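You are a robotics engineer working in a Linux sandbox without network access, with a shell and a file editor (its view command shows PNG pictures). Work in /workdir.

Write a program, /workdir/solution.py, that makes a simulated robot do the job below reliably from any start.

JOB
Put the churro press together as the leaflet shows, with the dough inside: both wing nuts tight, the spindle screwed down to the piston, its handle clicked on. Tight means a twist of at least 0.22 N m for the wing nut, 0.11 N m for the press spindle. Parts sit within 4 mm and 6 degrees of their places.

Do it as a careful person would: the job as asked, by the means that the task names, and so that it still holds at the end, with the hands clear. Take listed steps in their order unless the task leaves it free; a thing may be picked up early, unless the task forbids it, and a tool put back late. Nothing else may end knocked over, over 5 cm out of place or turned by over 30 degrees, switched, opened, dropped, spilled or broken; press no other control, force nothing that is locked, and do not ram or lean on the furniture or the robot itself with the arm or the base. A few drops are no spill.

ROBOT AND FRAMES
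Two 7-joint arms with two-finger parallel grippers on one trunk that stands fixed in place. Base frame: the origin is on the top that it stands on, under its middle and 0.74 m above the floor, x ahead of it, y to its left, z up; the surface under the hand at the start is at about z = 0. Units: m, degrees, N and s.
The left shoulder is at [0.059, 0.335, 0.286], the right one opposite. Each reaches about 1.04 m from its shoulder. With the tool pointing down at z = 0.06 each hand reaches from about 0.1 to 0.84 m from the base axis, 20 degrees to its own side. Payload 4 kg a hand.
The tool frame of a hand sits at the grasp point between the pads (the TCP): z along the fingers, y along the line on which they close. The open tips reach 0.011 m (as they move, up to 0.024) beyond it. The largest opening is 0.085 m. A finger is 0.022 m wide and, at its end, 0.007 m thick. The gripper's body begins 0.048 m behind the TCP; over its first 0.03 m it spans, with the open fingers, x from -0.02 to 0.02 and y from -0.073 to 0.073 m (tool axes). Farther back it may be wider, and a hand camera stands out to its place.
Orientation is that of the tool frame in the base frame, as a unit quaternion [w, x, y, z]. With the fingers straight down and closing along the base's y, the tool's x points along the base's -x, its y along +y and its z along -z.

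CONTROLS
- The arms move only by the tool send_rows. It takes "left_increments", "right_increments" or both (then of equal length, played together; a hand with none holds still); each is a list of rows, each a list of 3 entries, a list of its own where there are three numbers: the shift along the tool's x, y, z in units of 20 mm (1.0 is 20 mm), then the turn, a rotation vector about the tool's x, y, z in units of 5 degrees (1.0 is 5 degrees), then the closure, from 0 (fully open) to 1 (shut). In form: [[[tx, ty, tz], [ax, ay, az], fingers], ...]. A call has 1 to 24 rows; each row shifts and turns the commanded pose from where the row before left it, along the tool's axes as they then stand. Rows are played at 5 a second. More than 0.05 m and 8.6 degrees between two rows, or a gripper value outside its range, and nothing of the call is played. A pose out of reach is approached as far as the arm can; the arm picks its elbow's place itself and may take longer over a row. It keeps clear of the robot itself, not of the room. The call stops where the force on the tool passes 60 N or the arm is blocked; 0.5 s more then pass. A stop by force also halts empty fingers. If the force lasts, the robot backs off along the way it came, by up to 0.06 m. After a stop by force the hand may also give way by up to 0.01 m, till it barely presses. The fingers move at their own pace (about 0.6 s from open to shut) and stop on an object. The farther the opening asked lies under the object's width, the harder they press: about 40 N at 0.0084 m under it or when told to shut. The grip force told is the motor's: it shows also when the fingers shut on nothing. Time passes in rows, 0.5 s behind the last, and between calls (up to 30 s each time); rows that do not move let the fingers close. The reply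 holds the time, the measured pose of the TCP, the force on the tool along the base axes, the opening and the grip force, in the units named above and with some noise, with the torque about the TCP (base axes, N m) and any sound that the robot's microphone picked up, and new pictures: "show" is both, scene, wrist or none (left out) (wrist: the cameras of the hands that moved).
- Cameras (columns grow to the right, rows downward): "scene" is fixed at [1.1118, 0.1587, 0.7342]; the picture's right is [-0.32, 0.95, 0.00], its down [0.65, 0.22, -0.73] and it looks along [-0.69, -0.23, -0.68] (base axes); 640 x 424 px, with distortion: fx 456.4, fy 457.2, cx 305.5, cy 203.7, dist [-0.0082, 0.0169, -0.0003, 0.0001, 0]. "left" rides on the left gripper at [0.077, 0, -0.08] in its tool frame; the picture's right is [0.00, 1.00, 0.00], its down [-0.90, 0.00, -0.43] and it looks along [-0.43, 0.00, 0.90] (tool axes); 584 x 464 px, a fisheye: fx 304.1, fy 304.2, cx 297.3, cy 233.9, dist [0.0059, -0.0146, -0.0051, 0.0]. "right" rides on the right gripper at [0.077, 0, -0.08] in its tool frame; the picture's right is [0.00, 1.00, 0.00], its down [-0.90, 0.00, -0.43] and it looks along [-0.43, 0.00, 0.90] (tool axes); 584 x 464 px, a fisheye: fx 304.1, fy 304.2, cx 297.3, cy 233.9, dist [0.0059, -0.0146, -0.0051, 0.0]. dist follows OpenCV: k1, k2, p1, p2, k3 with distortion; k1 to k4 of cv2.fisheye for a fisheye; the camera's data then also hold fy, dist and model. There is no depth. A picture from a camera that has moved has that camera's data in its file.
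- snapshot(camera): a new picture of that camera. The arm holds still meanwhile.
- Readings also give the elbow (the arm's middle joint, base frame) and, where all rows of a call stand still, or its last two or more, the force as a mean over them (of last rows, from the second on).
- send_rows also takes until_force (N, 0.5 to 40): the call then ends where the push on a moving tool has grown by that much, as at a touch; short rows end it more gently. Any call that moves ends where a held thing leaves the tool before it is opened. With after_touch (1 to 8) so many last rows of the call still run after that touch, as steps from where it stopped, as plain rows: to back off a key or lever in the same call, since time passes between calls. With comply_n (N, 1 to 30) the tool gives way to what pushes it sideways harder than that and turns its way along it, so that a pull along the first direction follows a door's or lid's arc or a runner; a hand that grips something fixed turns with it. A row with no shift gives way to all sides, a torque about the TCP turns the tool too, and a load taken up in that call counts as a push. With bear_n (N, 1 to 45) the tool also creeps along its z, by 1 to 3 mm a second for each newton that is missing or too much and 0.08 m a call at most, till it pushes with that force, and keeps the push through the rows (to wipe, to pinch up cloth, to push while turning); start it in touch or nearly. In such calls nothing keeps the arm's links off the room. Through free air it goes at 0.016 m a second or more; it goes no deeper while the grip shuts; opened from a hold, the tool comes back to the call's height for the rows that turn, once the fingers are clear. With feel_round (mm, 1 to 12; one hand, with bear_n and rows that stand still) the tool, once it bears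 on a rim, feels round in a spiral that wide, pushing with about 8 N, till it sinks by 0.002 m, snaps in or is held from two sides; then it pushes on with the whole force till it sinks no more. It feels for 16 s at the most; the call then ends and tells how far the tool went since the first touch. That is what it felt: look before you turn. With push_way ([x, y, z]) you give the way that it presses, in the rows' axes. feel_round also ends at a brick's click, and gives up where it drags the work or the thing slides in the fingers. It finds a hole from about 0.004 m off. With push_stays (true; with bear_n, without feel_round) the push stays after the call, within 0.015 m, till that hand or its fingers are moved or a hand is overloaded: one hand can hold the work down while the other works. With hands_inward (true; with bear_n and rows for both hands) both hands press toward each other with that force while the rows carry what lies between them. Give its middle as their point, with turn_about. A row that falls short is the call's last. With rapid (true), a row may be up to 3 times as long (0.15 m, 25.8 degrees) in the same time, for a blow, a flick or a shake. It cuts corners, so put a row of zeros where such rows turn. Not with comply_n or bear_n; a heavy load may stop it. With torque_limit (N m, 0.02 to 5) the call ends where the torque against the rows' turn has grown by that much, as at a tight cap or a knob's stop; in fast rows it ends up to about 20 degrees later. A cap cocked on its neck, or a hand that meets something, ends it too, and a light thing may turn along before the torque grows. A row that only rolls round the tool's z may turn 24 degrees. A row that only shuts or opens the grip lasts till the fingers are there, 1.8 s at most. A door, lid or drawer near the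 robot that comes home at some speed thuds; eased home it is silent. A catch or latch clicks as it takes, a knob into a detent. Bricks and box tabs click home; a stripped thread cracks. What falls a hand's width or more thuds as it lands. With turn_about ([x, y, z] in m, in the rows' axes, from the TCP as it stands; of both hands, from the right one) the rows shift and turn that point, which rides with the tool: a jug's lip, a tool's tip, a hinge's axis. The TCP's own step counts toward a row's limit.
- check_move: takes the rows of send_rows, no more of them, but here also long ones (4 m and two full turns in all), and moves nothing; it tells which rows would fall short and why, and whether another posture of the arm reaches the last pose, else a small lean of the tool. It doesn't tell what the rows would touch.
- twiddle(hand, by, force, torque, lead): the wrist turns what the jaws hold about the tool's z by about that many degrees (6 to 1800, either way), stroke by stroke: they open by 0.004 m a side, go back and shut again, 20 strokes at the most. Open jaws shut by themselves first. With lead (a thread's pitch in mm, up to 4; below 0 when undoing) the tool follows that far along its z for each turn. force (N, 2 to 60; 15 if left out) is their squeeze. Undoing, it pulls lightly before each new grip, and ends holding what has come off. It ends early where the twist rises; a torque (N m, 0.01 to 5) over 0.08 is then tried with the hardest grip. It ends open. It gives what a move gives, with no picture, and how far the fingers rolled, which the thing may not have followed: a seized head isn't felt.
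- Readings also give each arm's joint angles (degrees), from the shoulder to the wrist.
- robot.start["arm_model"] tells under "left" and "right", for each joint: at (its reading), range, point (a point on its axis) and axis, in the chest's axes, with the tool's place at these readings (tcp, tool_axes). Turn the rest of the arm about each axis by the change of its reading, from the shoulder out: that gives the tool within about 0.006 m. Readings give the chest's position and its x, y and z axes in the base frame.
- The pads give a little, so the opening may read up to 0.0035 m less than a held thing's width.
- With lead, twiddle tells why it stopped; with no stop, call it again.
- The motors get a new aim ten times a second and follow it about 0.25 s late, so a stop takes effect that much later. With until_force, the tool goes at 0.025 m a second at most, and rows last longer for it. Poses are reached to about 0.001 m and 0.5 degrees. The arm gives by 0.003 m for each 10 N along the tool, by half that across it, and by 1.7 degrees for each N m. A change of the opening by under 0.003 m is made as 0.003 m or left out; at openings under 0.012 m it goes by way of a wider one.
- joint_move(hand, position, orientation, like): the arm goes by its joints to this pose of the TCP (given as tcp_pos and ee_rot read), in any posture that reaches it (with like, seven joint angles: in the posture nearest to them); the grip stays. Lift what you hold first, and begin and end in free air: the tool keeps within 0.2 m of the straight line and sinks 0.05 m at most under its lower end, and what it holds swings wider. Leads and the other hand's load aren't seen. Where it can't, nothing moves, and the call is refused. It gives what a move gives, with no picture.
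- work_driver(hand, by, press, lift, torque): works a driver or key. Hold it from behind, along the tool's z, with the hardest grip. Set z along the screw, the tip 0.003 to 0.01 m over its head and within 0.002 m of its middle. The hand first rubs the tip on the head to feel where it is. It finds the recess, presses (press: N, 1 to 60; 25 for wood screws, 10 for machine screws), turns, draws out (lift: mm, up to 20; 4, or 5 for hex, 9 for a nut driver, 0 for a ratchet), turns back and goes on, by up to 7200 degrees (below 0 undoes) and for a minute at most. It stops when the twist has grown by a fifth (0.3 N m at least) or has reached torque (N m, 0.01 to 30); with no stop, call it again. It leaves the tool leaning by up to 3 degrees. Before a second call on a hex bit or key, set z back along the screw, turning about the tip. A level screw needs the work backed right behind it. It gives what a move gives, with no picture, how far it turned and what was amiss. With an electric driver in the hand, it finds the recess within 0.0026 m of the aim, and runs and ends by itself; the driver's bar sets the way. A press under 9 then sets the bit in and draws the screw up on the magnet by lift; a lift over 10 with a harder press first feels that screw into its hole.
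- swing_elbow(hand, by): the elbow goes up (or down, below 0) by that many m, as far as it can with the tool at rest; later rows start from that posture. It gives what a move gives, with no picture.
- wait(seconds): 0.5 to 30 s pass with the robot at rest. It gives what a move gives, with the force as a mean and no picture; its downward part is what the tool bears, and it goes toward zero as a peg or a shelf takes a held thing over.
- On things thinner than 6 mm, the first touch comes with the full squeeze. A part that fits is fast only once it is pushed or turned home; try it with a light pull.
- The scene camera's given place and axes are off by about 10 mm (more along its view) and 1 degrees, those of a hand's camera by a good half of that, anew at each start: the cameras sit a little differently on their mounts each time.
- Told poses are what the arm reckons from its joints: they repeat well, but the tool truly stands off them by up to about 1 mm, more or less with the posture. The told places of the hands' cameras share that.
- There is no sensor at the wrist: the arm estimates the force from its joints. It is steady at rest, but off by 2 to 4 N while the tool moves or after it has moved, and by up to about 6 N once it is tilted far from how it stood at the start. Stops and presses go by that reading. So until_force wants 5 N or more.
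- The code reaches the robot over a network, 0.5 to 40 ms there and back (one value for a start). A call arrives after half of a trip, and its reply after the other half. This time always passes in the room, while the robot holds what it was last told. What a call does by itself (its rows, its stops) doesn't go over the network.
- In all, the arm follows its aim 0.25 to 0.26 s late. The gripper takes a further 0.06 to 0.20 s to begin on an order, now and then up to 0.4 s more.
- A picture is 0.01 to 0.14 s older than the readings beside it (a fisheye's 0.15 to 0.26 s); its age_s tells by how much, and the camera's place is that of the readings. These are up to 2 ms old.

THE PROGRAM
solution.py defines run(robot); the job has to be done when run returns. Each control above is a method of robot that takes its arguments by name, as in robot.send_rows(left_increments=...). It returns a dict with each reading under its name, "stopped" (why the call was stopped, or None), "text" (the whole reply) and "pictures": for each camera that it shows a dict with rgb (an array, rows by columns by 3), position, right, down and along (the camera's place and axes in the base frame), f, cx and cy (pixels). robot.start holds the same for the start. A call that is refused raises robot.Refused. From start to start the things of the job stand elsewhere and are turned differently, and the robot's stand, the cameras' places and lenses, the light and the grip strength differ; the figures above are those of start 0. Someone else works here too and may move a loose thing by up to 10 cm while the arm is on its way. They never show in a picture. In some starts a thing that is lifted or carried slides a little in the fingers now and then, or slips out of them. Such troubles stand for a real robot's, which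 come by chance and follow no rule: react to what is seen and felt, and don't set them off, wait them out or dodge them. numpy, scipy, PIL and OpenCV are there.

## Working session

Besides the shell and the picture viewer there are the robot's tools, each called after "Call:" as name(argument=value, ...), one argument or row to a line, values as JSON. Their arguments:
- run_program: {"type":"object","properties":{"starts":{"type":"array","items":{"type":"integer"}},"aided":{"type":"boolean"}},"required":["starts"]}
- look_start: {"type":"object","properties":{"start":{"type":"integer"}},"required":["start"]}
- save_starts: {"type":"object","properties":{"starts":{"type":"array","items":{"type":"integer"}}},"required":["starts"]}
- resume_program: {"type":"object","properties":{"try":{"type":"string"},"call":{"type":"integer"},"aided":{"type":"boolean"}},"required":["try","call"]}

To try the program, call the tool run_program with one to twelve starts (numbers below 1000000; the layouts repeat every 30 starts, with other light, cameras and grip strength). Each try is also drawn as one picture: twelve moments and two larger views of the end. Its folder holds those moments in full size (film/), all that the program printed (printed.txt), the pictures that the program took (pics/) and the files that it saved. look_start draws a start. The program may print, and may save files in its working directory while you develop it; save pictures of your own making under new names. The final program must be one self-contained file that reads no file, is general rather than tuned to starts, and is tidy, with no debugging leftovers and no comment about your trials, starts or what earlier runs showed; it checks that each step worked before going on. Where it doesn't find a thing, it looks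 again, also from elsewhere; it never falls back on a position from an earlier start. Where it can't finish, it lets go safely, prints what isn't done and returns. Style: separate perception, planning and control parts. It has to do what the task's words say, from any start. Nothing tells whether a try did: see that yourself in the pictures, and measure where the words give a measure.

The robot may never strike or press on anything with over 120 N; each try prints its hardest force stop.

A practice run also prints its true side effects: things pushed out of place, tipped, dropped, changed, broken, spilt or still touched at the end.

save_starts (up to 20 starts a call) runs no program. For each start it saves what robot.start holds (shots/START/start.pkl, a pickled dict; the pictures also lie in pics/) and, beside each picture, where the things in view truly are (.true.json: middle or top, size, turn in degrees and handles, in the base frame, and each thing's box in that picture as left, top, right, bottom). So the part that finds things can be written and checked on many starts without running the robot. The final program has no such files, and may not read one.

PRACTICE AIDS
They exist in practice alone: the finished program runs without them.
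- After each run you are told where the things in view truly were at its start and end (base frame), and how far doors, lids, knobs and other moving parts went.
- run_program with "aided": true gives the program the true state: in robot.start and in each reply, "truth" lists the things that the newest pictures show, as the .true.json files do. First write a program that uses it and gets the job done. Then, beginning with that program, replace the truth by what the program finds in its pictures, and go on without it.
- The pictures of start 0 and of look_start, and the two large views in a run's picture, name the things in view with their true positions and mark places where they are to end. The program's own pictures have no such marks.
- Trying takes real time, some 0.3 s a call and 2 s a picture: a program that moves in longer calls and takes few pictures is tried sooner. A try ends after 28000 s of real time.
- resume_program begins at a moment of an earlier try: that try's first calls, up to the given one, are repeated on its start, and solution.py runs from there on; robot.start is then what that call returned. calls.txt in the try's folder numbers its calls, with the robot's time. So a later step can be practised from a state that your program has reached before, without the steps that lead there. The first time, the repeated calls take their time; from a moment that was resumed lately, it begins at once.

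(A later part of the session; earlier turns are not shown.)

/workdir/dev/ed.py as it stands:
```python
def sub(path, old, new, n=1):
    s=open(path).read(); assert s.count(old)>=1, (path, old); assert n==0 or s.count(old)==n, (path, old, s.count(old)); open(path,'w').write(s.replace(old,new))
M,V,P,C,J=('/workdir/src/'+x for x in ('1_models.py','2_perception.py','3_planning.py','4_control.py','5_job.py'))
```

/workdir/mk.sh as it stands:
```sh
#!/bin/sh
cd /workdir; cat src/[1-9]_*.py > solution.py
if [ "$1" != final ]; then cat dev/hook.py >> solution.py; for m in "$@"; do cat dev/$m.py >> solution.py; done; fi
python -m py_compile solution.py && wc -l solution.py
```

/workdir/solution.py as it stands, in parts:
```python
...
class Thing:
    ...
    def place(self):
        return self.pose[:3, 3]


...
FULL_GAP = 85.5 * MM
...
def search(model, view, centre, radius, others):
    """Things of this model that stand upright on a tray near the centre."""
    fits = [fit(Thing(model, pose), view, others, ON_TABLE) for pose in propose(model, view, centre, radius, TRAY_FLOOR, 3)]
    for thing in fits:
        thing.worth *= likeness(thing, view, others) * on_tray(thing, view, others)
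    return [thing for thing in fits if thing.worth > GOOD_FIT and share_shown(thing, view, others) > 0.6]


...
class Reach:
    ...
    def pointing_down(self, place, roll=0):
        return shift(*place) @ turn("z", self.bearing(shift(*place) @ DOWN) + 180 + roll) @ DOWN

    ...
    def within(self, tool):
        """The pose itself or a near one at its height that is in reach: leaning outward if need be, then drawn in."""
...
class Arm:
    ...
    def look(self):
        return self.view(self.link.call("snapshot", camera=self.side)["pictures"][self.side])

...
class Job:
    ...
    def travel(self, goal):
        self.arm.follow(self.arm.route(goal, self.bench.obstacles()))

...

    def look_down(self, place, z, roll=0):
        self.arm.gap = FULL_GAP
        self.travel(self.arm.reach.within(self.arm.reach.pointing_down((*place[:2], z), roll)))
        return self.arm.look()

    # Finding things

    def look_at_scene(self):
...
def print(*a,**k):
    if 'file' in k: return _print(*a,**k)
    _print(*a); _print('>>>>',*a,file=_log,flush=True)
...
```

```bash
cd /workdir; grep -nE "DROP|SEARCH|PLAN|>>>>|PINCHED" runs/040_start1068/log.txt | tail -30; tail -40 runs/040_start1068/log.txt | cut -c1-260
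```

```text
85:      PLAN right cost 0.1 of 98 best 0.0 tilt 0 yaw -105 at [ 590. -237.   87.] way 330
116:>>>> barrel: done
118:      PLAN right cost 3.3 of 101 best 3.2 tilt 0 yaw -105 at [ 696. -131.   58.] way 315
124:      PLAN right cost 3.3 of 100 best 3.3 tilt 0 yaw -105 at [ 697. -131.   57.] way 315
156:>>>> dough: done
158:      PLAN right cost 3.3 of 204 best 3.2 tilt 0 yaw -105 at [ 509. -156.   59.] way 315
165:      PLAN right cost 3.3 of 203 best 3.2 tilt 0 yaw -105 at [ 509. -156.   59.] way 315
196:>>>> piston: done
207:      PLAN right cost 0.2 of 13 best 0.2 tilt 0 yaw -47 at [273. 220.  30.] way 0
218:      PLAN right cost 0.2 of 13 best 0.2 tilt 0 yaw -47 at [274. 219.  30.] way 0
247:>>>> crossbar: done
249:      PLAN right cost 1.0 of 24 best 0.9 tilt 0 yaw -47 at [360. 252.  30.] way 285
257:      PLAN right cost 0.9 of 24 best 0.9 tilt 0 yaw -48 at [359. 252.  30.] way 285
274:      DROP at [489.  35. 247.]
275:>>>> first wing nut: it slipped out of the fingers
296:>>>> first wing nut: done
298:      PLAN right cost 2.3 of 9 best 2.3 tilt 8 yaw -46 at [294. 323.  32.] way 225
305:      PLAN right cost 2.3 of 9 best 2.3 tilt 8 yaw -47 at [294. 323.  32.] way 225
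349:>>>> second wing nut: done
351:      PLAN right cost 1.8 of 33 best 1.8 tilt 8 yaw 165 at [146. 227.  74.] way 345
358:      PLAN right cost 1.9 of 33 best 1.9 tilt 8 yaw 165 at [147. 227.  74.] way 345
370:      DROP at [146. 227. 312.]
371:>>>> spindle: it slipped out of the fingers
376:>>>> spindle: the right hand fell short
381:>>>> spindle: the right hand fell short
386:>>>> spindle: the right hand fell short
391:>>>> spindle: the right hand fell short
396:>>>> spindle: the right hand fell short
401:>>>> spindle: the right hand fell short
405:>>>> Giving up: the spindle could not be fitted. Not done: spindle, handle
202 t260 R rest._play.play 3  p[182.5, 209.7, 311.4] y-180 J7 -70 J3 8 e0.62 F[0.8, 1.2, -0.1] T-0.11 g49.2/0.0  
      DROP at [146. 227. 312.]
>>>> spindle: it slipped out of the fingers
203 t261 R set_fingers._play.play 1  p[182.5, 209.7, 311.4] y-180 J7 -70 J3 8 e0.62 F[0.8, 1.2, -0.2] T-0.11 g59.1/0.2  
204 t262 R rise._play.play 4  p[182.0, 209.7, 361.5] y-180 J7 -71 J3 8 e0.62 F[-0.5, 0.5, 0.3] T0.0 g59.1/0.1  
205 t263 R free_hand.rise.go_by_joints joint_move  p[182.1, 209.8, 361.5] y-180 J7 -71 J3 8 e0.62 F[-0.5, 0.5, 0.4] T0.03 g59.1/0.1  
206 t268 R follow._play.play 21  p[142.7, 227.8, 188.2] y-98 J7 -2 J3 -5 e0.61 F[0.0, -0.8, -0.4] T0.12 g85.2/0.1  
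>>>> spindle: the right hand fell short
207 t268 R set_fingers._play.play 1  p[142.7, 227.9, 188.7] y-98 J7 -2 J3 -5 e0.61 F[0.0, -0.8, -0.3] T0.12 g85.2/0.0  
208 t270 R rise._play.play 4  p[142.0, 228.0, 238.6] y-98 J7 -2 J3 -5 e0.62 F[1.0, -0.3, -3.0] T-0.12 g85.2/0.0  
209 t270 R free_hand.rise.go_by_joints joint_move  p[142.1, 227.9, 238.3] y-98 J7 -2 J3 -5 e0.62 F[1.1, -0.4, -2.6] T-0.12 g85.2/0.0  
210 t271 R follow._play.play 5  p[143.1, 228.0, 187.9] y-98 J7 -2 J3 -5 e0.61 F[1.5, 0.5, -0.4] T-0.14 g85.2/0.1  
>>>> spindle: the right hand fell short
211 t272 R set_fingers._play.play 1  p[143.0, 228.0, 188.3] y-98 J7 -2 J3 -5 e0.61 F[1.5, 0.6, -0.4] T-0.14 g85.2/0.1  
212 t273 R rise._play.play 4  p[142.7, 228.3, 238.0] y-98 J7 -2 J3 -6 e0.62 F[1.5, 0.1, -1.9] T-0.25 g85.2/0.1  
213 t274 R free_hand.rise.go_by_joints joint_move  p[142.7, 228.1, 237.6] y-98 J7 -2 J3 -6 e0.62 F[1.5, 0.1, -1.6] T-0.25 g85.2/0.0  
214 t275 R follow._play.play 5  p[143.5, 228.2, 188.1] y-98 J7 -2 J3 -6 e0.61 F[0.4, -0.1, -0.6] T0.07 g85.2/0.1  
>>>> spindle: the right hand fell short
215 t276 R set_fingers._play.play 1  p[143.5, 228.1, 188.3] y-98 J7 -2 J3 -6 e0.61 F[0.5, -0.1, -0.5] T0.07 g85.2/0.0  
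216 t277 R rise._play.play 4  p[142.8, 228.3, 238.1] y-98 J7 -2 J3 -6 e0.62 F[0.3, 0.6, -1.0] T-0.12 g85.2/0.0  
217 t278 R free_hand.rise.go_by_joints joint_move  p[142.9, 228.4, 237.8] y-98 J7 -2 J3 -6 e0.62 F[0.3, 0.6, -0.9] T-0.13 g85.2/0.0  
218 t279 R follow._play.play 5  p[142.6, 228.4, 187.9] y-98 J7 -3 J3 -6 e0.61 F[1.2, 0.3, 0.4] T-0.02 g85.2/0.1  
>>>> spindle: the right hand fell short
219 t280 R set_fingers._play.play 1  p[142.6, 228.3, 188.0] y-98 J7 -3 J3 -6 e0.61 F[1.1, 0.1, 0.5] T-0.02 g85.2/0.1  
220 t281 R rise._play.play 4  p[142.7, 228.4, 238.7] y-98 J7 -2 J3 -7 e0.62 F[-0.1, -0.9, -1.7] T-0.19 g85.2/0.1  
221 t282 R free_hand.rise.go_by_joints joint_move  p[142.7, 228.5, 238.2] y-98 J7 -2 J3 -7 e0.62 F[-0.2, -0.9, -1.8] T-0.18 g85.2/0.0  
222 t283 R follow._play.play 5  p[143.0, 228.1, 188.2] y-98 J7 -3 J3 -7 e0.61 F[0.6, 0.2, -1.3] T-0.05 g85.2/0.0  
>>>> spindle: the right hand fell short
223 t283 R set_fingers._play.play 1  p[142.6, 228.2, 188.1] y-98 J7 -3 J3 -7 e0.61 F[0.8, 0.6, -1.1] T-0.04 g85.2/0.1  
224 t285 R rise._play.play 4  p[142.6, 228.0, 238.1] y-98 J7 -3 J3 -7 e0.62 F[0.5, -0.1, -2.5] T-0.1 g85.2/0.0  
225 t285 R free_hand.rise.go_by_joints joint_move  p[142.6, 227.9, 237.7] y-98 J7 -3 J3 -7 e0.62 F[0.5, -0.1, -2.6] T-0.1 g85.2/0.1  
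226 t286 R follow._play.play 5  p[142.6, 228.0, 187.6] y-98 J7 -3 J3 -7 e0.61 F[0.3, 0.9, -0.6] T-0.12 g85.2/0.0  
>>>> spindle: the right hand fell short
227 t287 R set_fingers._play.play 1  p[142.4, 228.0, 188.0] y-98 J7 -3 J3 -7 e0.61 F[0.3, 0.9, -0.7] T-0.13 g85.2/0.1  
228 t288 R rise._play.play 4  p[143.0, 228.1, 238.4] y-98 J7 -3 J3 -7 e0.62 F[-0.2, -0.4, -1.6] T0.04 g85.2/0.1  
229 t289 R free_hand.rise.go_by_joints joint_move  p[143.0, 227.9, 238.0] y-98 J7 -3 J3 -7 e0.62 F[-0.1, -0.4, -1.1] T0.05 g85.2/0.0  
>>>> Giving up: the spindle could not be fitted. Not done: spindle, handle
230 t295 R follow._play.play 24  p[270.5, -509.3, 419.7] y140 J7 -24 J3 59 e0.68 F[0.5, -0.5, -1.1] T0.03 g85.2/0.0  
231 t297 R follow._play.play 3  p[270.4, -510.1, 419.5] y140 J7 -24 J3 60 e0.68 F[0.5, -0.6, -1.3] T0.05 g85.2/0.1  
real 646
```

```bash
cd /workdir; cat src/4_control.py
```

```text
# ======================================================================================================
# Arm control
# ======================================================================================================

class Link:
    """The line to the robot, with its newest readings and all that it has heard."""

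    def __init__(self, robot):
        self.robot, self.readings, self.sounds = robot, robot.start, []

    def call(self, control, **arguments):
        try:
            reply = getattr(self.robot, control)(**arguments)
        except self.robot.Refused as refusal:
            raise Refusal(f"{control} was refused: {refusal}") from None
        if "left_tcp_pos" in reply:
            self.readings = reply
        self.sounds += [line for line in reply["text"].splitlines() if line.startswith("heard")]
        return reply


class Arm:
    """One arm with its gripper and camera. aim is the pose it was last told, load what it holds, in the tool frame."""

    def __init__(self, link, side):
        self.link, self.side = link, side
        start = link.readings
        chest = frame(start["chest position"], np.transpose(start["chest axes"]))
        self.reach = Reach(carry(chest, start["arm_model"][side]["point"][1]))
        self.camera = Camera(start["pictures"][side])
        self.aim, self.gap, self.load = self.pose, FULL_GAP, None

    def reading(self, name):
        return self.link.readings[f"{self.side}_{name}"]

    @property
    def pose(self):
        return frame(self.reading("tcp_pos"), Rotation.from_quat(np.roll(self.reading("ee_rot"), -1)).as_matrix())

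    @property
    def held(self):
        """A list of what it holds, in the base frame."""
        return moved([self.load], self.pose) if self.load else []

    @property
    def hand(self):
        return Thing(gripper(self.reading("finger_gap")), self.pose)

    def view(self, picture):
        return View(picture, self.camera, Thing(jaws(self.reading("finger_gap")), self.pose))

    def look(self):
        return self.view(self.link.call("snapshot", camera=self.side)["pictures"][self.side])

    def rows(self, poses):
        closure = float(np.clip(1 - self.gap / FULL_GAP, 0, 1))
        steps = [inv(before) @ after for before, after in zip([self.aim, *poses], poses)]
        return {f"{self.side}_increments": [
            [(step[:3, 3] / 0.02).tolist(), (Rotation.from_matrix(step[:3, :3]).as_rotvec(degrees=True) / 5).tolist(), closure]
            for step in steps]}

    def play(self, poses, **options):
        """Sends the tool through these poses, one a row. Gives the reason if it was stopped."""
        for first in range(0, len(poses), 24):
            batch = poses[first:first + 24]
            stopped = self.link.call("send_rows", **self.rows(batch), **options)["stopped"]
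            way = batch[-1][:3, 3] - self.aim[:3, 3]
            if not stopped and not options and apart(self.pose, batch[-1])[0] > 0.02:
                stopped = f"the {self.side} hand fell short"
            if not stopped:
                self.aim = batch[-1]
            elif "row's line" in stopped and norm(way) > 0:
                self.aim = shift(*way * ((self.pose[:3, 3] - self.aim[:3, 3]) @ way) / (way @ way)) @ self.aim
            else:
                self.aim = self.pose
            self.check_load(stopped)
            if stopped:
                return stopped
        return None

    def check_load(self, stopped):
        if self.load and ("left the tool" in (stopped or "") or self.reading("finger_gap") < 2 * MM):
            self.lose_load()

    def lose_load(self):
        lost, self.load = self.held[0], None
        raise Slipped(lost)

    def can_follow(self, poses):
        some = poses[::-int(np.ceil(len(poses) / 24))][::-1]
        return "fall short" not in self.link.call("check_move", **self.rows(some))["text"]

    def rest(self, rows=2):
        self.play([self.aim] * rows)

    def follow(self, poses):
        """Moves through free air and comes to rest."""
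        stopped = self.play([*poses, poses[-1], poses[-1]])
        if stopped:
            raise Setback(stopped)
        distance, angle = apart(self.pose, poses[-1])
        if distance > 6 * MM or angle > 3:
            self.aim = self.pose
            raise Setback(f"the {self.side} hand fell short by {distance / MM:.0f} mm and {angle:.0f} degrees")

    def move(self, goal):
        self.follow(straight(self.aim, goal, 0.03))

    def route(self, goal, obstacles):
        carried = [Thing(gripper(self.reading("finger_gap") if self.load else self.gap), np.eye(4))]
        return self.reach.route(self.aim, goal, carried + [self.load] * bool(self.load), surfaces(obstacles))

    def lower(self, goal, force):
        """Goes slowly to the goal. Tells whether it touched something before."""
        return bool(self.play([*straight(self.aim, goal, 4 * MM), goal], until_force=force))

    def reach_in(self, goal):
        """Goes slowly to where the open fingers stand round a part."""
        self.lower(goal, 8)
        if (inv(self.pose) @ goal)[2, 3] > 3 * MM:
            raise Setback("the fingers met something on their way in")

    def press(self, force, rows, **options):
        """Pushes straight down with this force for some rows."""
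        stopped = self.play([self.aim] * rows, bear_n=force, push_way=(-self.aim[2, :3]).tolist(), **options)
        if not stopped:
            self.aim = raised(self.pose, -max(0, self.reading("contact_force")[2]) / 1500)

    def go_by_joints(self, goal, like):
        orientation = np.roll(Rotation.from_matrix(goal[:3, :3]).as_quat(), 1)
        stopped = self.link.call("joint_move", hand=self.side, position=goal[:3, 3].tolist(),
                                 orientation=orientation.tolist(), like=list(like))["stopped"]
        self.aim = self.pose if stopped else goal
        self.check_load(stopped)

    def rise(self, by):
        """Draws straight up out of contact, then tells the arm its pose anew, which is in doubt after a touch."""
        self.play(self.reach.way(self.aim, straight(self.aim, raised(self.aim, by), 0.015)))
        self.go_by_joints(self.pose, self.reading("joint angles"))

    def raise_elbow(self):
        self.link.call("swing_elbow", hand=self.side, by=0.2)

    def set_fingers(self, gap):
        """Opens or shuts the fingers and gives the opening they come to."""
        self.gap = gap
        for _ in range(3):
            if not self.play([self.aim]):
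                break
        return self.reading("finger_gap")

    def grip(self, part, width=None):
        """Shuts the fingers on the part; on a soft one only as far as it takes to feel it."""
        if not part.squeeze:
            gap = self.set_fingers(0) / MM
            if not -4 < gap - (width or part.width) < 2:
                raise Setback(f"the fingers closed to {gap:.1f} mm")
            return
        for tighter in (0, 1.3, 2.6):
            self.set_fingers((part.squeeze - tighter) * MM)
            self.rest()
            if self.reading("grasp_force") > 1.5:
                return
            self.set_fingers(open_gap(part))
        raise Setback("the fingers feel nothing")

    def let_go(self, gap):
        self.load = None
        self.set_fingers(gap)

    def twist(self):
        """The torque against a clockwise turn, read at rest."""
        self.rest(1)
        return self.reading("torque")[2]
```

```bash
cd /workdir; grep -nE "DROP|SEARCH|PLAN|>>>>|PINCHED" runs/040_start1056/log.txt | sed -n '/second wing nut: done/,$p' | cut -c1-220; echo; grep -nE "DROP|SEARCH|PLAN|>>>>|PINCHED" runs/040_start1059/log.txt | sed -n '/second wing nut: done/,$p' | cut -c1-220; echo;  grep -nE "DROP|SEARCH|PLAN|>>>>|PINCHED" runs/040_start1051/log.txt | sed -n '/crossbar: done/,$p' | cut -c1-220
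```

```text
354:>>>> second wing nut: done
356:      PLAN left cost 0.0 of 112 best 0.0 tilt 0 yaw -165 at [633. 287.  73.] way 90
363:      PLAN left cost 0.0 of 112 best 0.0 tilt 0 yaw -165 at [634. 288.  73.] way 90
375:      DROP at [634. 288. 312.]
376:>>>> spindle: it slipped out of the fingers
420:      SEARCH 3 views 4 tiles at [597. 223.   4.] -> None 31s
432:      SEARCH 3 views 4 tiles at [633. 287.   4.] -> spindle q0.71 at [665. 303.  17.] tilt 78 TRUE tilt 78 err [ 0.9  0.8 -0.3] 13s
444:      PLAN left cost 19.6 of 40 best 19.2 tilt 12 yaw -65 at [652. 331.  32.] w11.7 over 90 set False
452:>>>> spindle: the fingers met something on their way in
476:      SEARCH 3 views 4 tiles at [650. 335.   4.] -> spindle q0.75 at [665. 303.  16.] tilt 80 TRUE tilt 78 err [ 1.4  0.8 -0.6] 58s
489:      PLAN left cost 18.9 of 40 best 18.9 tilt 10 yaw 113 at [653. 331.  33.] w11.7 over 90 set False
498:>>>> spindle: the fingers met something on their way in
522:      SEARCH 3 views 4 tiles at [651. 335.   4.] -> spindle q0.75 at [665. 303.  17.] tilt 79 TRUE tilt 78 err [ 1.4  0.8 -0.3] 49s
536:      PLAN left cost 33.5 of 40 best 33.5 tilt 13 yaw -159 at [677. 291.  44.] w13 over 106 set False
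544:>>>> spindle: the fingers met something on their way in
570:      SEARCH 3 views 4 tiles at [651. 335.   4.] -> spindle q0.72 at [660. 306.  17.] tilt 79 TRUE tilt 78 err [ 1.6  0.4 -0.2] 29s
582:      PLAN left cost 28.0 of 40 best 28.0 tilt 14 yaw 110 at [649. 322.  34.] w11.7 over 83 set False
601:      PINCHED spindle q0.64 at [448.  -0. 448.] tilt 60 TRUE tilt 66 err [-1.8 -0.2 -1.1] moved 6.3 6
604:      PINCHED spindle q0.64 at [449.   0. 450.] tilt 67 TRUE tilt 66 err [-0.1  0.1  1.3] moved 7.6 8
652:>>>> spindle: done
654:      PLAN right cost 4.4 of 15 best 2.9 tilt 16 yaw -135 at [555. 201.  32.] way 180
660:      PLAN right cost 4.4 of 15 best 2.9 tilt 16 yaw -135 at [554. 201.  33.] way 180
706:>>>> handle: done

500:>>>> second wing nut: done
502:      PLAN left cost 1.0 of 112 best 1.0 tilt 8 yaw 165 at [661. 289.  74.] way 180
508:      PLAN left cost 1.0 of 112 best 1.0 tilt 8 yaw 165 at [663. 288.  74.] way 180
520:      DROP at [663. 288. 233.]
521:>>>> spindle: it slipped out of the fingers
530:      PLAN left cost 1.0 of 112 best 1.0 tilt 8 yaw -165 at [663. 286.  74.] way 180
538:      PLAN left cost 1.0 of 112 best 1.0 tilt 8 yaw -165 at [663. 285.  74.] way 180
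549:>>>> spindle: it slipped out of the fingers
559:      PLAN left cost 1.0 of 112 best 1.0 tilt 8 yaw 135 at [664. 290.  74.] way 180
566:      PLAN left cost 1.0 of 112 best 1.0 tilt 8 yaw 135 at [663. 290.  74.] way 180
612:>>>> spindle: done
614:      PLAN left cost 3.9 of 10 best 3.9 tilt 8 yaw -143 at [577. 214.  32.] way 180
620:      PLAN left cost 3.9 of 10 best 3.9 tilt 8 yaw -143 at [577. 215.  31.] way 180
655:>>>> handle: done

264:>>>> crossbar: done
266:      PLAN left cost 2.6 of 22 best 2.3 tilt 0 yaw -138 at [661.  69.  30.] way 195
274:      PLAN left cost 2.6 of 22 best 2.3 tilt 0 yaw -139 at [661.  70.  30.] way 195
286:      DROP at [661.  70. 257.]
287:>>>> first wing nut: it slipped out of the fingers
329:      SEARCH 3 views 4 tiles at [638.  37.   4.] -> nut q0.85 at [663.  71.  14.] tilt 1 TRUE tilt 0 err [ 0.4 -0.4 -0.4] 143s
343:      PLAN left cost 0.6 of 40 best 0.0 tilt 0 yaw 35 at [663.  71.  31.] w16.7 over False set False
390:>>>> first wing nut: done
410:      SEARCH 3 views 4 tiles at [603.  51.   4.] -> None 142s
425:      SEARCH 3 views 4 tiles at [651.   3.   4.] -> None 107s
438:      SEARCH 3 views 4 tiles at [736. 136.   4.] -> nut q0.87 at [736. 136.  14.] tilt 1 TRUE tilt 0 err [-0.3 -1.  -0.4] 86s
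450:      PLAN left cost 1.5 of 40 best 1.5 tilt 9 yaw -139 at [733. 134.  32.] w16.7 over False set False
460:>>>> second wing nut: it slipped out of the fingers
482:      SEARCH 3 views 4 tiles at [730. 131.   4.] -> nut q0.87 at [730. 131.  13.] tilt 1 TRUE tilt 0 err [ 0.2 -0.8 -0.6] 33s
494:      PLAN left cost 1.9 of 40 best 1.4 tilt 8 yaw 41 at [728. 129.  32.] w16.7 over False set False
544:>>>> second wing nut: done
546:      PLAN left cost 0.1 of 112 best 0.1 tilt 0 yaw -135 at [643. 287.  72.] way 195
553:      PLAN left cost 0.1 of 112 best 0.1 tilt 0 yaw -135 at [642. 287.  72.] way 195
566:      DROP at [619. 226. 311.]
567:>>>> spindle: it slipped out of the fingers
590:      SEARCH 3 views 4 tiles at [596. 165.   4.] -> None 8s
602:      SEARCH 3 views 4 tiles at [591.  66.   4.] -> spindle q0.74 at [567.  53.  15.] tilt 78 TRUE tilt 77 err [ 0.3  1.1 -0.9] 12s
615:      PLAN left cost 18.7 of 40 best 18.7 tilt 3 yaw -138 at [559.  43.  31.] w11.7 over 91 set False
633:      PINCHED spindle q0.67 at [450.   1. 450.] tilt 64 TRUE tilt 64 err [-1.8 -0.1  0. ] moved 0.6 0
636:      PINCHED spindle q0.63 at [450.   1. 449.] tilt 63 TRUE tilt 64 err [-2.2  0.2 -0.6] moved 1.7 1
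691:>>>> spindle: done
693:      PLAN right cost 4.5 of 13 best 2.9 tilt 16 yaw -139 at [557. 206.  32.] way 180
699:      PLAN right cost 4.5 of 13 best 2.9 tilt 16 yaw -139 at [558. 207.  32.] way 180
734:>>>> handle: done
```

```bash
cd /workdir; cat src/3_planning.py
```

```text
# ======================================================================================================
# Planning
# ======================================================================================================

WRIST = 0.3095                    # from the TCP back to the wrist
UPPER_ARM, FOREARM = 0.4208, 0.3143
NEAREST, FARTHEST = 0.26, 0.72    # from the shoulder to the wrist
MOST_ROLL, MOST_BEND = 140, 110
LEANS = (0, 8, 16, 24, -8, -16)   # above 0 the camera rises over the part and the wrist draws away from it
OVER_LOOSE_PARTS = 0.115
OVER_EVERYTHING = 0.37
ROW_LENGTH, ROW_TURN = 0.04, 8.0
STAND_OFF = 0.05                  # from where a hand goes straight in to a fallen part
MEETING = np.array([0.45, 0, 0.45])
LETTING_GO = 12                   # mm by which a hand opens as it passes a part on or stands it up


def cheapest(options):
    """The best of these pairs of a cost and a way; no way if there is none at a finite cost."""
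    return min([(np.inf, None), *options], key=itemgetter(0))


def yaw_of(tool):
    return np.degrees(np.arctan2(-tool[0, 1], tool[1, 1]))


def straight(start, goal, pace=ROW_LENGTH, spin=0, turn_pace=ROW_TURN):
    """Poses a row apart from start to goal; spin degrees of the turn are made about the vertical."""
    rest = Rotation.from_matrix((inv(start) @ turn("z", -spin) @ goal)[:3, :3]).as_rotvec()
    way = goal[:3, 3] - start[:3, 3]
    count = int(max(1, np.ceil(norm(way) / pace - 1e-6), np.ceil((abs(spin) + np.degrees(norm(rest))) / turn_pace - 1e-6)))
    return [frame(start[:3, 3] + share * way, (turn("z", share * spin) @ start @ nudge([0, 0, 0, *share * rest]))[:3, :3])
            for share in np.arange(1, count + 1) / count]


class Reach:
    """Where one arm gets with its elbow up. Roll is the hand's turn away from the middle of its last joint."""

    def __init__(self, shoulder):
        self.shoulder = shoulder

    def to_wrist(self, tool):
        return carry(tool, (0, 0, -WRIST)) - self.shoulder

    def bearing(self, tool):
        x, y, _ = self.to_wrist(tool)
        return np.degrees(np.arctan2(y, x))

    def roll(self, tool):
        return wrap(yaw_of(tool) - self.bearing(tool) - 180)

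    def bend(self, tool):
        """The angle between the forearm and the tool."""
        way = self.to_wrist(tool)
        sag = np.arccos(np.clip((way @ way + FOREARM ** 2 - UPPER_ARM ** 2) / (2 * norm(way) * FOREARM), -1, 1))
        slope = np.arcsin(way[2] / norm(way)) - sag
        return np.degrees(np.arccos(tool[:3, 2] @ (*np.cos(slope) * way[:2] / norm(way[:2]), np.sin(slope))))

    def pointing_down(self, place, roll=0):
        return shift(*place) @ turn("z", self.bearing(shift(*place) @ DOWN) + 180 + roll) @ DOWN

    def strain(self, tool):
        """0 where the arm is at ease, infinite where it does not get."""
        stretch, roll = norm(self.to_wrist(tool)), abs(self.roll(tool))
        if not NEAREST <= stretch <= FARTHEST or roll > MOST_ROLL or self.bend(tool) > MOST_BEND:
            return np.inf
        sideways = np.degrees(np.arcsin(abs((turn("z", -self.bearing(tool)) @ tool)[1, 2])))
        return (max(0, 0.30 - stretch, stretch - 0.67) / 0.025) ** 2 + (roll / MOST_ROLL) ** 4 + (max(0, sideways - 25) / 8) ** 2

    def within(self, tool):
        """The pose itself or a near one at its height that is in reach: leaning outward if need be, then drawn in."""
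        outward = turn("z", self.bearing(tool)) @ turn("y", -1) @ turn("z", -self.bearing(tool))
        for _ in range(90):
            if self.bend(tool) <= MOST_BEND + 1:
                break
            tool = frame(tool[:3, 3], (outward @ tool)[:3, :3])
        way = self.to_wrist(tool)
        low, high = (np.sqrt(max(limit ** 2 - way[2] ** 2, 0.01)) for limit in (NEAREST - 0.005, FARTHEST + 0.005))
        return shift(*way[:2] * (np.clip(norm(way[:2]), low, high) / norm(way[:2]) - 1)) @ tool

    def way(self, start, poses):
        """These poses brought within reach, with more between those that thereby come over a row apart."""
        poses = [self.within(pose) for pose in poses]
        return [pose for pair in zip([start, *poses], poses) for pose in straight(*pair, 1.2 * ROW_LENGTH, 0, 1.05 * ROW_TURN)]

    def route(self, start, goal, carried, obstacles):
        """Up, across and down, as low as the obstacles allow. carried holds things in the tool frame."""
        spin = self.roll(goal) - self.roll(start) + wrap(self.bearing(goal) - self.bearing(start))
        if norm(goal[:2, 3] - start[:2, 3]) < 0.008 and apart(start, goal)[1] < 3:
            return self.way(start, straight(start, goal))
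        hangs = start[2, 3] - carry(start, surfaces(carried))[:, 2].min()
        z = max(start[2, 3], goal[2, 3], OVER_LOOSE_PARTS + hangs)
        while True:
            across = [self.within(pose) for pose in straight(at_height(start, z), at_height(goal, z), spin=spin)]
            if z > OVER_EVERYTHING or all(clearance(moved(carried, pose), obstacles) > 0.02 for pose in across):
                break
            z += 0.015
        return self.way(start, [*straight(start, at_height(start, z)), *across, *straight(at_height(goal, z), goal)])


def holding(part, lean):
    """The pose of the tool in the frame of the part that it holds."""
    tips = (part.tips + 11 * abs(np.sin(np.radians(lean)))) * MM
    return shift(z=tips) @ DOWN @ turn("y", lean) @ shift(z=-tip_reach(part.width * MM))


def open_gap(part):
    return (part.width + part.spread) * MM


def tightness(room):
    """0 where there is room enough, infinite where things would touch."""
    return np.inf if room < 3 * MM else (max(0, 0.016 - room) / 0.004) ** 2


def crowding(part, tool, obstacles):
    return tightness(clearance([Thing(gripper(open_gap(part)), tool)], obstacles))


@dataclass
class Plan:
    """One way of carrying a part to the stand: yaw is its heading as it is taken, way_round that on the stand."""
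    cost: float
    side: str
    tool: np.ndarray
    thing: Thing
    lean: float
    yaw: float
    way_round: float


def passing_height(part, bench):
    """The height (mm) at which the part's foot is clear of all that is on the stand."""
    return max(bench.top() / MM, part.entry) + 15


def placings(part, bench, reach, hold):
    """The cost of each way round at which the part can be put on the stand with this hold."""
    press = surfaces(bench.press().values())
    for way_round in part.ways_round:
        high, low = (bench.seat(part, height) @ turn("z", way_round) @ hold
                     for height in (passing_height(part, bench), part.release))
        cost = max(reach.strain(high), reach.strain(low))
        if cost < np.inf:
            yield cost + crowding(part, low, press), way_round


def plans(part, thing, bench, reaches):
    """The ways of carrying this thing to its place."""
    obstacles, found = surfaces([*bench.things(without=thing), *bench.arm_bases]), []
    yaws = range(0, 360, 15) if part.model.is_round else heading(thing.pose) + np.array([0, 180])
    for (side, reach), lean in product(reaches.items(), LEANS):
        hold = holding(part, lean)
        place_cost, way_round = cheapest(placings(part, bench, reach, hold))
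        for yaw in yaws if place_cost < np.inf else ():
            tool = facing(thing, yaw) @ hold
            cost = max(reach.strain(tool), reach.strain(raised(tool, 0.05)))
            if cost < np.inf:
                cost += crowding(part, tool, obstacles) + place_cost + (abs(lean) / 8) * (1 if lean > 0 else 1.6)
                found.append(Plan(cost, side, tool, thing, lean, yaw, way_round))
    return [plan for plan in found if plan.cost < np.inf]


@dataclass(eq=False)
class Grip:
    """A pose of the tool in the frame of a part, the part's width there and the extra opening to get round it, in mm."""
    cost: float
    hold: np.ndarray
    width: float
    spread: float = 18

    @property
    def gap(self):
        return (self.width + self.spread) * MM


@dataclass
class Rescue:
    """One way of picking up a fallen part.

    If the grip does not do to fit it, the other hand takes it over by the hold called taking,
    or it is set down again, upright or in a roomier place, with the tool at the pose called setting.
    """
    cost: float
    side: str
    tool: np.ndarray
    grip: Grip
    taking: np.ndarray = None
    setting: np.ndarray = None


def spins(model, step):
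    return [turn("z", yaw) for yaw in range(0, 360, step if model.is_round else 180)]


@lru_cache(maxsize=16)
def pinches(part):
    """The grips on a part other than the usual ones."""
    body, found = np.vstack([surface(part.model), rims(ALL_ROUND[part.model])]), []
    for (width, x, z, way, extra), angle, side, depth in product(PINCHES[part.model], range(0, 360, 15), (0, 180), (3, 6, 10)):
        tips = shift(x * MM, 0, z * MM) @ towards((0, 0, 0), way) @ turn("x", 90) @ turn("y", angle) @ turn("z", side)
        hold = backed(tips, tip_reach(width * MM) - depth * MM)
        if clearance([Thing(gripper((width + 4) * MM), hold)], body) > 0:
            cost, spread = 8 + extra + (10 - depth) ** 2 / 8, 11 if part.model is NUT else 18
            found += [Grip(cost, spin @ hold, width, spread) for spin in spins(part.model, 15)]
    return found


def levelled(tool, width):
    """The tool, rolled about its finger tips till they close along a level line."""
    tips = shift(z=tip_reach(width * MM))
    return tool @ tips @ turn("x", np.degrees(np.arctan2(tool[2, 1], -tool[2, 2]))) @ inv(tips)


@lru_cache(maxsize=16)
def moving_gripper(narrow, wide):
    """The hand with all the room that its fingers need to move between these openings."""
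    return Model((*gripper(narrow).shapes, *jaws(wide).shapes[:6]))


def takings(part, grip, leans):
    """The cost and hold of each way in which a second hand can take a part from one that has this grip on it."""
    giver = Thing(moving_gripper(grip.width * MM, (grip.width + LETTING_GO) * MM), grip.hold)
    for spin, lean, aside in product(spins(part.model, 30), leans, (0,) if part.model.is_round else (0, -6, 6)):
        hold = spin @ shift(aside * MM, 0, -part.deeper * MM) @ holding(part, lean)
        taker = Thing(moving_gripper(part.width * MM, open_gap(part)), hold)
        room = room_between([giver], [taker])
        if room > 3 * MM:
            room = min(room, *(room_between([Thing(one.model, backed(one.pose, 0.02))], [other])
                               for one, other in ((giver, taker), (taker, giver))))
            yield tightness(room) / 2 + abs(lean) / 8 + abs(aside) / 2, hold


def lowest(model, pose):
    return carry(pose, rims(model))[:, 2].min()


@lru_cache(maxsize=256)
def tippings(part, grip):
    """The cost and tool pose of the best way, if any, to hold a part on the table so that it falls upright."""
    found = []
    for way, tip in product(range(0, 360, 20), range(10, 41, 5)):
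        pose = turn("y", tip) @ turn("z", way)
        tool = at_height(pose, -lowest(ALL_ROUND[part.model], pose)) @ grip.hold
        if slant(tool) > 125 and lowest(gripper((grip.width + LETTING_GO) * MM), tool) > 4 * MM:
            found.append(((tip / 12) ** 2 + ((180 - slant(tool)) / 25) ** 2, tool))
    return sorted(found, key=itemgetter(0))[:1]


def roomy_place(part, foot, bench, reach):
    """This place if there is room enough round it for any grip on the part, else the best one near it on a tray."""
    crowd = surfaces([*bench.obstacles(), *bench.arm_bases])[:, :2]
    wanted = 0.035 + np.ptp(rims(part.model), axis=0).max() / 2
    places = [foot, *((*spot, TRAY_FLOOR) for tray in bench.trays for spot in square_grid(tray, 0.06, 0.02).reshape(-1, 2))]
    return min(places, key=lambda place: norm(np.subtract(place, foot)) + 0.03 * reach.strain(reach.pointing_down(place))
               + 8 * max(0, wanted - norm(crowd - place[:2], axis=1).min()))


def settings(part, rescue, foot, place, reach, obstacles):
    """The cost and tool pose of each way to stand a nut up at this place or else to move a part there as it lies."""
    grip, as_it_lies = rescue.grip, [(10, inv(shift(*foot)) @ rescue.tool)] * (place is not foot)
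    for (cost, tool), yaw in product(part.model is NUT and tippings(part, grip) or as_it_lies, range(0, 360, 20)):
        tool = shift(*place) @ turn("z", yaw) @ tool
        if reach.strain(tool) < np.inf:
            yield cost + reach.strain(tool) + tightness(room_on_way(grip, tool, obstacles)), tool


def room_on_way(grip, tool, obstacles):
    """The room that the open hand has as it comes straight in to this pose and shuts."""
    opened = [Thing(gripper(grip.gap), backed(tool, by)) for by in (0, STAND_OFF / 2, STAND_OFF)]
    return min(room_between(opened, obstacles), room_between([Thing(jaws(grip.width * MM), tool)], obstacles) + 6 * MM)


def fit_leans(part, bench, reach):
    """The leans of the usual hold with which this arm can put the part on the stand."""
    return [lean for lean in LEANS if cheapest(placings(part, bench, reach, holding(part, lean)))[0] < np.inf]


def ways_up(part, pose):
    """The pose and, for a part that looks the same upside down, its reverse; but none of these standing on its head."""
    if part.model not in REVERSIBLE:
        return [pose]
    return [way for way in (pose, pose @ shift(z=part.model.height) @ turn("x", 180)) if slant(way) < 120]


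def pickings(grip, pose, floor):
    """The cost and tool pose of each way to get this grip on a part that lies at this pose on a floor."""
    for tool in (pose @ grip.hold, levelled(pose @ grip.hold, grip.width)):
        tilt, roll, askew = 180 - slant(tool), np.degrees(np.arcsin(abs(tool[2, 1]))), apart(tool, pose @ grip.hold)[1]
        if tilt < 48 and askew < 31 and lowest(gripper(grip.width * MM), tool) > floor + 1.5 * MM:
            yield grip.cost + (tilt / 18) ** 2 + roll / 5 + (askew / 8) ** 2, tool


def rescues(part, pose, bench, reaches):
    """The ways of picking up a part that lies at this pose, in any attitude."""
    foot = (*carry(pose, middle_of(part.model))[:2], max(0, lowest(ALL_ROUND[part.model], pose)))
    obstacles = [*bench.obstacles(), *bench.arm_bases]
    leans = {side: fit_leans(part, bench, reach) for side, reach in reaches.items()}
    places = {side: roomy_place(part, foot, bench, reach) for side, reach in reaches.items()}
    usual = [(Grip(abs(lean) / 8, spin @ holding(part, lean), part.width), lean)
             for spin, lean in product(spins(part.model, 15), LEANS)]
    found = [(Rescue(cost + reach.strain(tool), side, tool, grip), lean)
             for grip, lean in [*usual, *((grip, None) for grip in pinches(part))]
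             for cost, tool in pickings(grip, pose, foot[2])
             for side, reach in reaches.items() if lean is None or lean in leans[side]]
    kept = []
    for rescue, lean in sorted(found, key=lambda entry: entry[0].cost):
        if len(kept) == 40 or rescue.cost == np.inf:
            break
        rescue.cost += tightness(room_on_way(rescue.grip, rescue.tool, obstacles))
        if lean is None and rescue.cost < np.inf:
            cost, rescue.taking = cheapest(takings(part, rescue.grip, leans[OTHER[rescue.side]]))
            if cost == np.inf:
                reach = reaches[rescue.side]
                cost, rescue.setting = cheapest(settings(part, rescue, foot, places[rescue.side], reach, obstacles))
            rescue.cost += cost
        kept += [rescue] * bool(rescue.cost < np.inf)
    return kept


def meetings(part, rescue):
    """Poses of the part at which the two hands face each other across the middle, the easiest first."""
    given, taken = rescue.grip.hold[:3, 2], rescue.taking[:3, 2]
    across = towards(MEETING, MEETING + (0, 1 if rescue.side == "right" else -1, 0))
    own = towards(middle_of(part.model), middle_of(part.model) + given - taken)
    poses = [across @ turn("z", degrees) @ inv(own) for degrees in range(0, 360, 30)]
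    return sorted(poses, key=lambda pose: pose[:3, :3] @ (given + taken) @ (-1, 0, 1) - 0.1 * (pose @ rescue.taking)[2, 0])
```

```bash
cd /workdir; sed -n '432,452p;486,498p' runs/040_start1056/log.txt | cut -c1-220; ls runs/040_start1056/pics | tail -70 | tr '\n' ' '
```

```text
      SEARCH 3 views 4 tiles at [633. 287.   4.] -> spindle q0.71 at [665. 303.  17.] tilt 78 TRUE tilt 78 err [ 0.9  0.8 -0.3] 13s
      fit survey.search handle q0.62 at[562.0, 208.0, 3.4] h46.3 tilt0.0 moved[-2.9, -4.4, -0.6] err[4.0, 3.0] z-0.6 yaw1.3 ttilt0
      fit see_trays.fit_to_all tray q0.94 at[641.0, 186.7, -6.6] h45.6 tilt0.4 moved[-1.9, -8.5, -6.6] 
      fit see_trays.fit_to_all tray q1.00 at[639.0, 184.4, -7.2] h45.4 tilt0.3 moved[-5.0, -8.7, -7.2] 
      fit see_trays.fit_to_all tray q0.90 at[632.9, 187.5, -2.3] h45.4 tilt0.2 moved[-7.3, -2.3, -2.3] 
      fit see_trays.fit_to_all tray q0.94 at[641.0, 186.7, -6.6] h45.6 tilt0.4 moved[-1.9, -8.5, -6.6] 
      fit see_trays.fit_to_all tray q1.00 at[639.0, 184.4, -7.2] h45.4 tilt0.3 moved[-5.0, -8.7, -7.2] 
      fit see_trays.fit_to_all tray q0.90 at[632.9, 187.5, -2.3] h45.4 tilt0.2 moved[-7.3, -2.3, -2.3] 
      fit see_trays.fit_to_all tray q0.96 at[641.5, 186.3, -6.4] h45.6 tilt0.7 moved[-2.5, -8.9, -6.4] 
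      fit see_trays.fit_to_all tray q0.98 at[634.7, 188.7, -9.1] h45.4 tilt0.7 moved[-5.3, -2.3, -9.1] 
      fit see_trays.fit_to_all tray q0.91 at[632.3, 190.6, -0.7] h45.4 tilt0.2 moved[-5.5, 0.7, -0.7] 
241 check_move left every row is in reach
      PLAN left cost 19.6 of 40 best 19.2 tilt 12 yaw -65 at [652. 331.  32.] w11.7 over 90 set False
242 t373 L follow._play.play 7  p[647.9, 340.9, 151.1] y-65 J7 -92 J3 18 e0.59 F[2.9, -0.2, -0.6] T0.03 g29.5/0.0  
243 t374 L retrieve.pick_up.raise_elbow swing_elbow  p[647.9, 340.9, 150.9] y-65 J7 -92 J3 18 e0.59 F[2.9, -0.2, -0.7] T0.02 g29.5/0.1  
244 t376 L follow._play.play 4  p[647.9, 340.5, 81.2] y-65 J7 -88 J3 16 e0.56 F[2.0, -0.2, -1.0] T-0.2 g29.5/0.0  
245 snapshot left pick_up.look
      fit retrieve.pick_up spindle q0.72 at[650.7, 333.9, 9.1] h31.1 tilt78.0 moved[-0.1, -0.2, 0.8] 
246 t377 L follow._play.play 3  p[649.7, 335.8, 61.5] y-65 J7 -88 J3 16 e0.56 F[1.6, 1.6, -0.2] T0.05 g29.5/0.0  
247 t379 L lower._play.play 9 until_force=8 p[653.8, 331.6, 36.7] y-65 J7 -87 J3 15 e0.54 F[2.0, 1.1, 6.7] T0.12 g30.0/0.2  
>>>> spindle: the fingers met something on their way in
      fit see_trays.fit_to_all tray q0.86 at[641.3, 189.4, -5.2] h45.6 tilt0.4 moved[-7.1, -6.3, -5.2] 
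      fit see_trays.fit_to_all tray q0.93 at[638.6, 198.3, 7.6] h45.4 tilt0.4 moved[-2.2, 1.6, 7.6] 
267 check_move left every row is in reach
      PLAN left cost 18.9 of 40 best 18.9 tilt 10 yaw 113 at [653. 331.  33.] w11.7 over 90 set False
268 t448 L follow._play.play 24  p[650.1, 337.7, 152.2] y121 J7 56 J3 -23 e0.59 F[2.0, 0.1, -0.4] T-0.06 g29.5/0.1  
269 t450 L follow._play.play 4  p[650.3, 337.6, 152.3] y114 J7 63 J3 -25 e0.58 F[2.0, -0.3, -0.3] T-0.18 g29.5/0.1  
270 t451 L retrieve.pick_up.raise_elbow swing_elbow  p[650.3, 337.4, 152.4] y114 J7 66 J3 -19 e0.59 F[0.8, 0.2, -1.1] T-0.21 g29.5/0.2  
271 t452 L follow._play.play 4  p[650.6, 337.4, 82.3] y114 J7 66 J3 -19 e0.56 F[2.5, -0.4, -0.5] T-0.04 g29.5/0.1  
272 snapshot left pick_up.look
      fit retrieve.pick_up spindle q0.66 at[651.2, 335.4, 9.9] h26.4 tilt80.2 moved[-0.1, -0.3, -0.2] 
273 t453 L follow._play.play 3  p[651.7, 335.5, 63.1] y114 J7 66 J3 -18 e0.55 F[2.0, 0.7, -0.6] T-0.01 g29.5/0.1  
274 t456 L lower._play.play 9 until_force=8 p[655.2, 331.4, 36.9] y114 J7 66 J3 -18 e0.53 F[1.4, 1.9, 6.2] T0.13 g30.0/0.1  
>>>> spindle: the fingers met something on their way in
299_left.json 299_left.png 302_left.json 302_left.png 309_left.json 309_left.png 316_left.json 316_left.png 321_scene.json 321_scene.png 325_left.json 325_left.png 328_left.json 328_left.png 331_left.json 331_left.png 337_left.json 337_left.png 344_left.json 344_left.png 348_scene.json 348_scene.png 352_left.json 352_left.png 355_left.json 355_left.png 358_left.json 358_left.png 365_left.json 365_left.png 376_left.json 376_left.png 378_right.json 378_right.png 380_right.json 380_right.png 390_right.json 390_right.png 392_right.json 392_right.png 396_right.json 396_right.png 402_right.json 402_right.png 404_right.json 404_right.png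 412_right.json 412_right.png 416_right.json 416_right.png 419_right.json 419_right.png 423_right.json 423_right.png 426_right.json 426_right.png 429_right.json 429_right.png 436_right.json 436_right.png 438_right.json 438_right.png 439_right.json 439_right.png 441_right.json 441_right.png 442_right.json 442_right.png 444_right.json 444_right.png 
```

View /workdir/runs/040_start1056/pics/309_left.png

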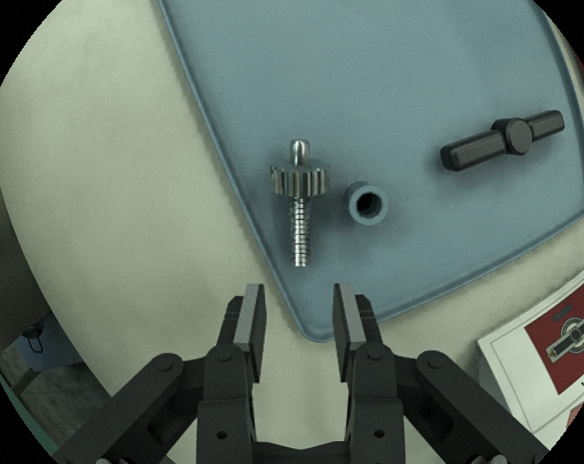

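```bash
cd /workdir; grep -n "left" runs/040_start1056/calls.txt | sed -n '1,3p'; ls runs/040_start1056/pics | grep png | tr '\n' ' ' | cut -c900-; grep -n "TRAY" src/*.py | cut -c1-200
```

```text
t.png 280_left.png 287_left.png 292_scene.png 296_left.png 299_left.png 302_left.png 309_left.png 316_left.png 321_scene.png 325_left.png 328_left.png 331_left.png 337_left.png 344_left.png 348_scene.png 352_left.png 355_left.png 358_left.png 365_left.png 376_left.png 378_right.png 380_right.png 390_right.png 392_right.png 396_right.png 402_right.png 404_right.png 412_right.png 416_right.png 419_right.png 423_right.png 426_right.png 429_right.png 436_right.png 438_right.png 439_right.png 441_right.png 442_right.png 444_right.png 
src/1_models.py:337:TRAY = Model((Block((-134, 134), (-159, 159), (0, 11), "t", "tray"),))
src/1_models.py:338:TRAY_RIM = Model(tuple(
src/1_models.py:363:TRAY_FLOOR = 4 * MM
src/2_perception.py:308:    fits = [fit(Thing(model, pose), view, others, ON_TABLE) for pose in propose(model, view, centre, radius, TRAY_FLOOR, 3)]
src/2_perception.py:320:        image, inside = view.top_view(grid, shift(z=TRAY_FLOOR))
src/2_perception.py:582:                fits = [fit_to_all(TRAY, propose(TRAY, view, centre, 0.12, 0, 1)[0], views, others) for view in views]
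src/2_perception.py:585:                    self.fixtures[f"tray {number}"] = Thing(TRAY_RIM, at_height(upright(tray.pose), 0))
src/3_planning.py:256:    places = [foot, *((*spot, TRAY_FLOOR) for tray in bench.trays for spot in square_grid(tray, 0.06, 0.02).reshape(-1, 2))]
src/5_job.py:192:        pose = at_height(upright(facing(thing, plan.yaw)), TRAY_FLOOR)
src/5_job.py:258:            places = [(*spot + corner, TRAY_FLOOR) for corner in product((-TILE, TILE), repeat=2)]
src/5_job.py:318:            self.taken_from = shift(*self.trail[0][:2], TRAY_FLOOR) @ turn("z", heading(self.arm.held[0].pose))
```

```bash
cd /workdir/dev; python - <<'EOF'
from ed import *
sub(J, '''    def look_down(self, place, z, roll=0):
        self.arm.gap = FULL_GAP
        self.travel(self.arm.reach.within(self.arm.reach.pointing_down((*place[:2], z), roll)))
        return self.arm.look()
''', '''    def look_down(self, place, z, roll=0):
        """A picture from over this place, or from as near to there as the arm gets."""
        self.arm.gap = FULL_GAP
        with suppress(Setback):
            self.travel(self.arm.reach.within(self.arm.reach.pointing_down((*place[:2], z), roll)))
        return self.arm.look()
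''')
EOF
cd ..; ./mk.sh final; python - <<'EOF'
import ast,re,collections
src=open('/workdir/solution.py').read(); t=ast.parse(src)
names=collections.Counter(re.findall(r'[A-Za-z_]\w*',src))
for n in ast.walk(t):
    if isinstance(n,(ast.FunctionDef,ast.ClassDef)) and names[n.name]<2 and not n.name.startswith('__'): print('unused def',n.name)
for n in t.body:
    if isinstance(n,ast.Assign):
        for x in ast.walk(n.targets[0]):
            if isinstance(x,ast.Name) and names[x.id]<2: print('unused const',x.id)
    if isinstance(n,(ast.Import,ast.ImportFrom)):
        for a in n.names:
            if names[(a.asname or a.name).split('.')[0]]<2: print('unused import',a.name)
print(max(len(l) for l in src.splitlines()), sum(len(l)>120 for l in src.splitlines()), sum(len(l)>130 for l in src.splitlines()))
print([l for l in src.splitlines() if re.search(r'open\(|truth|pickle|\bstart \d|trial|earlier run',l)])
EOF
python -m pyflakes solution.py 2>&1 | head
```

```text
2180 solution.py
134 27 3
[]
python3.13: No module named pyflakes
```

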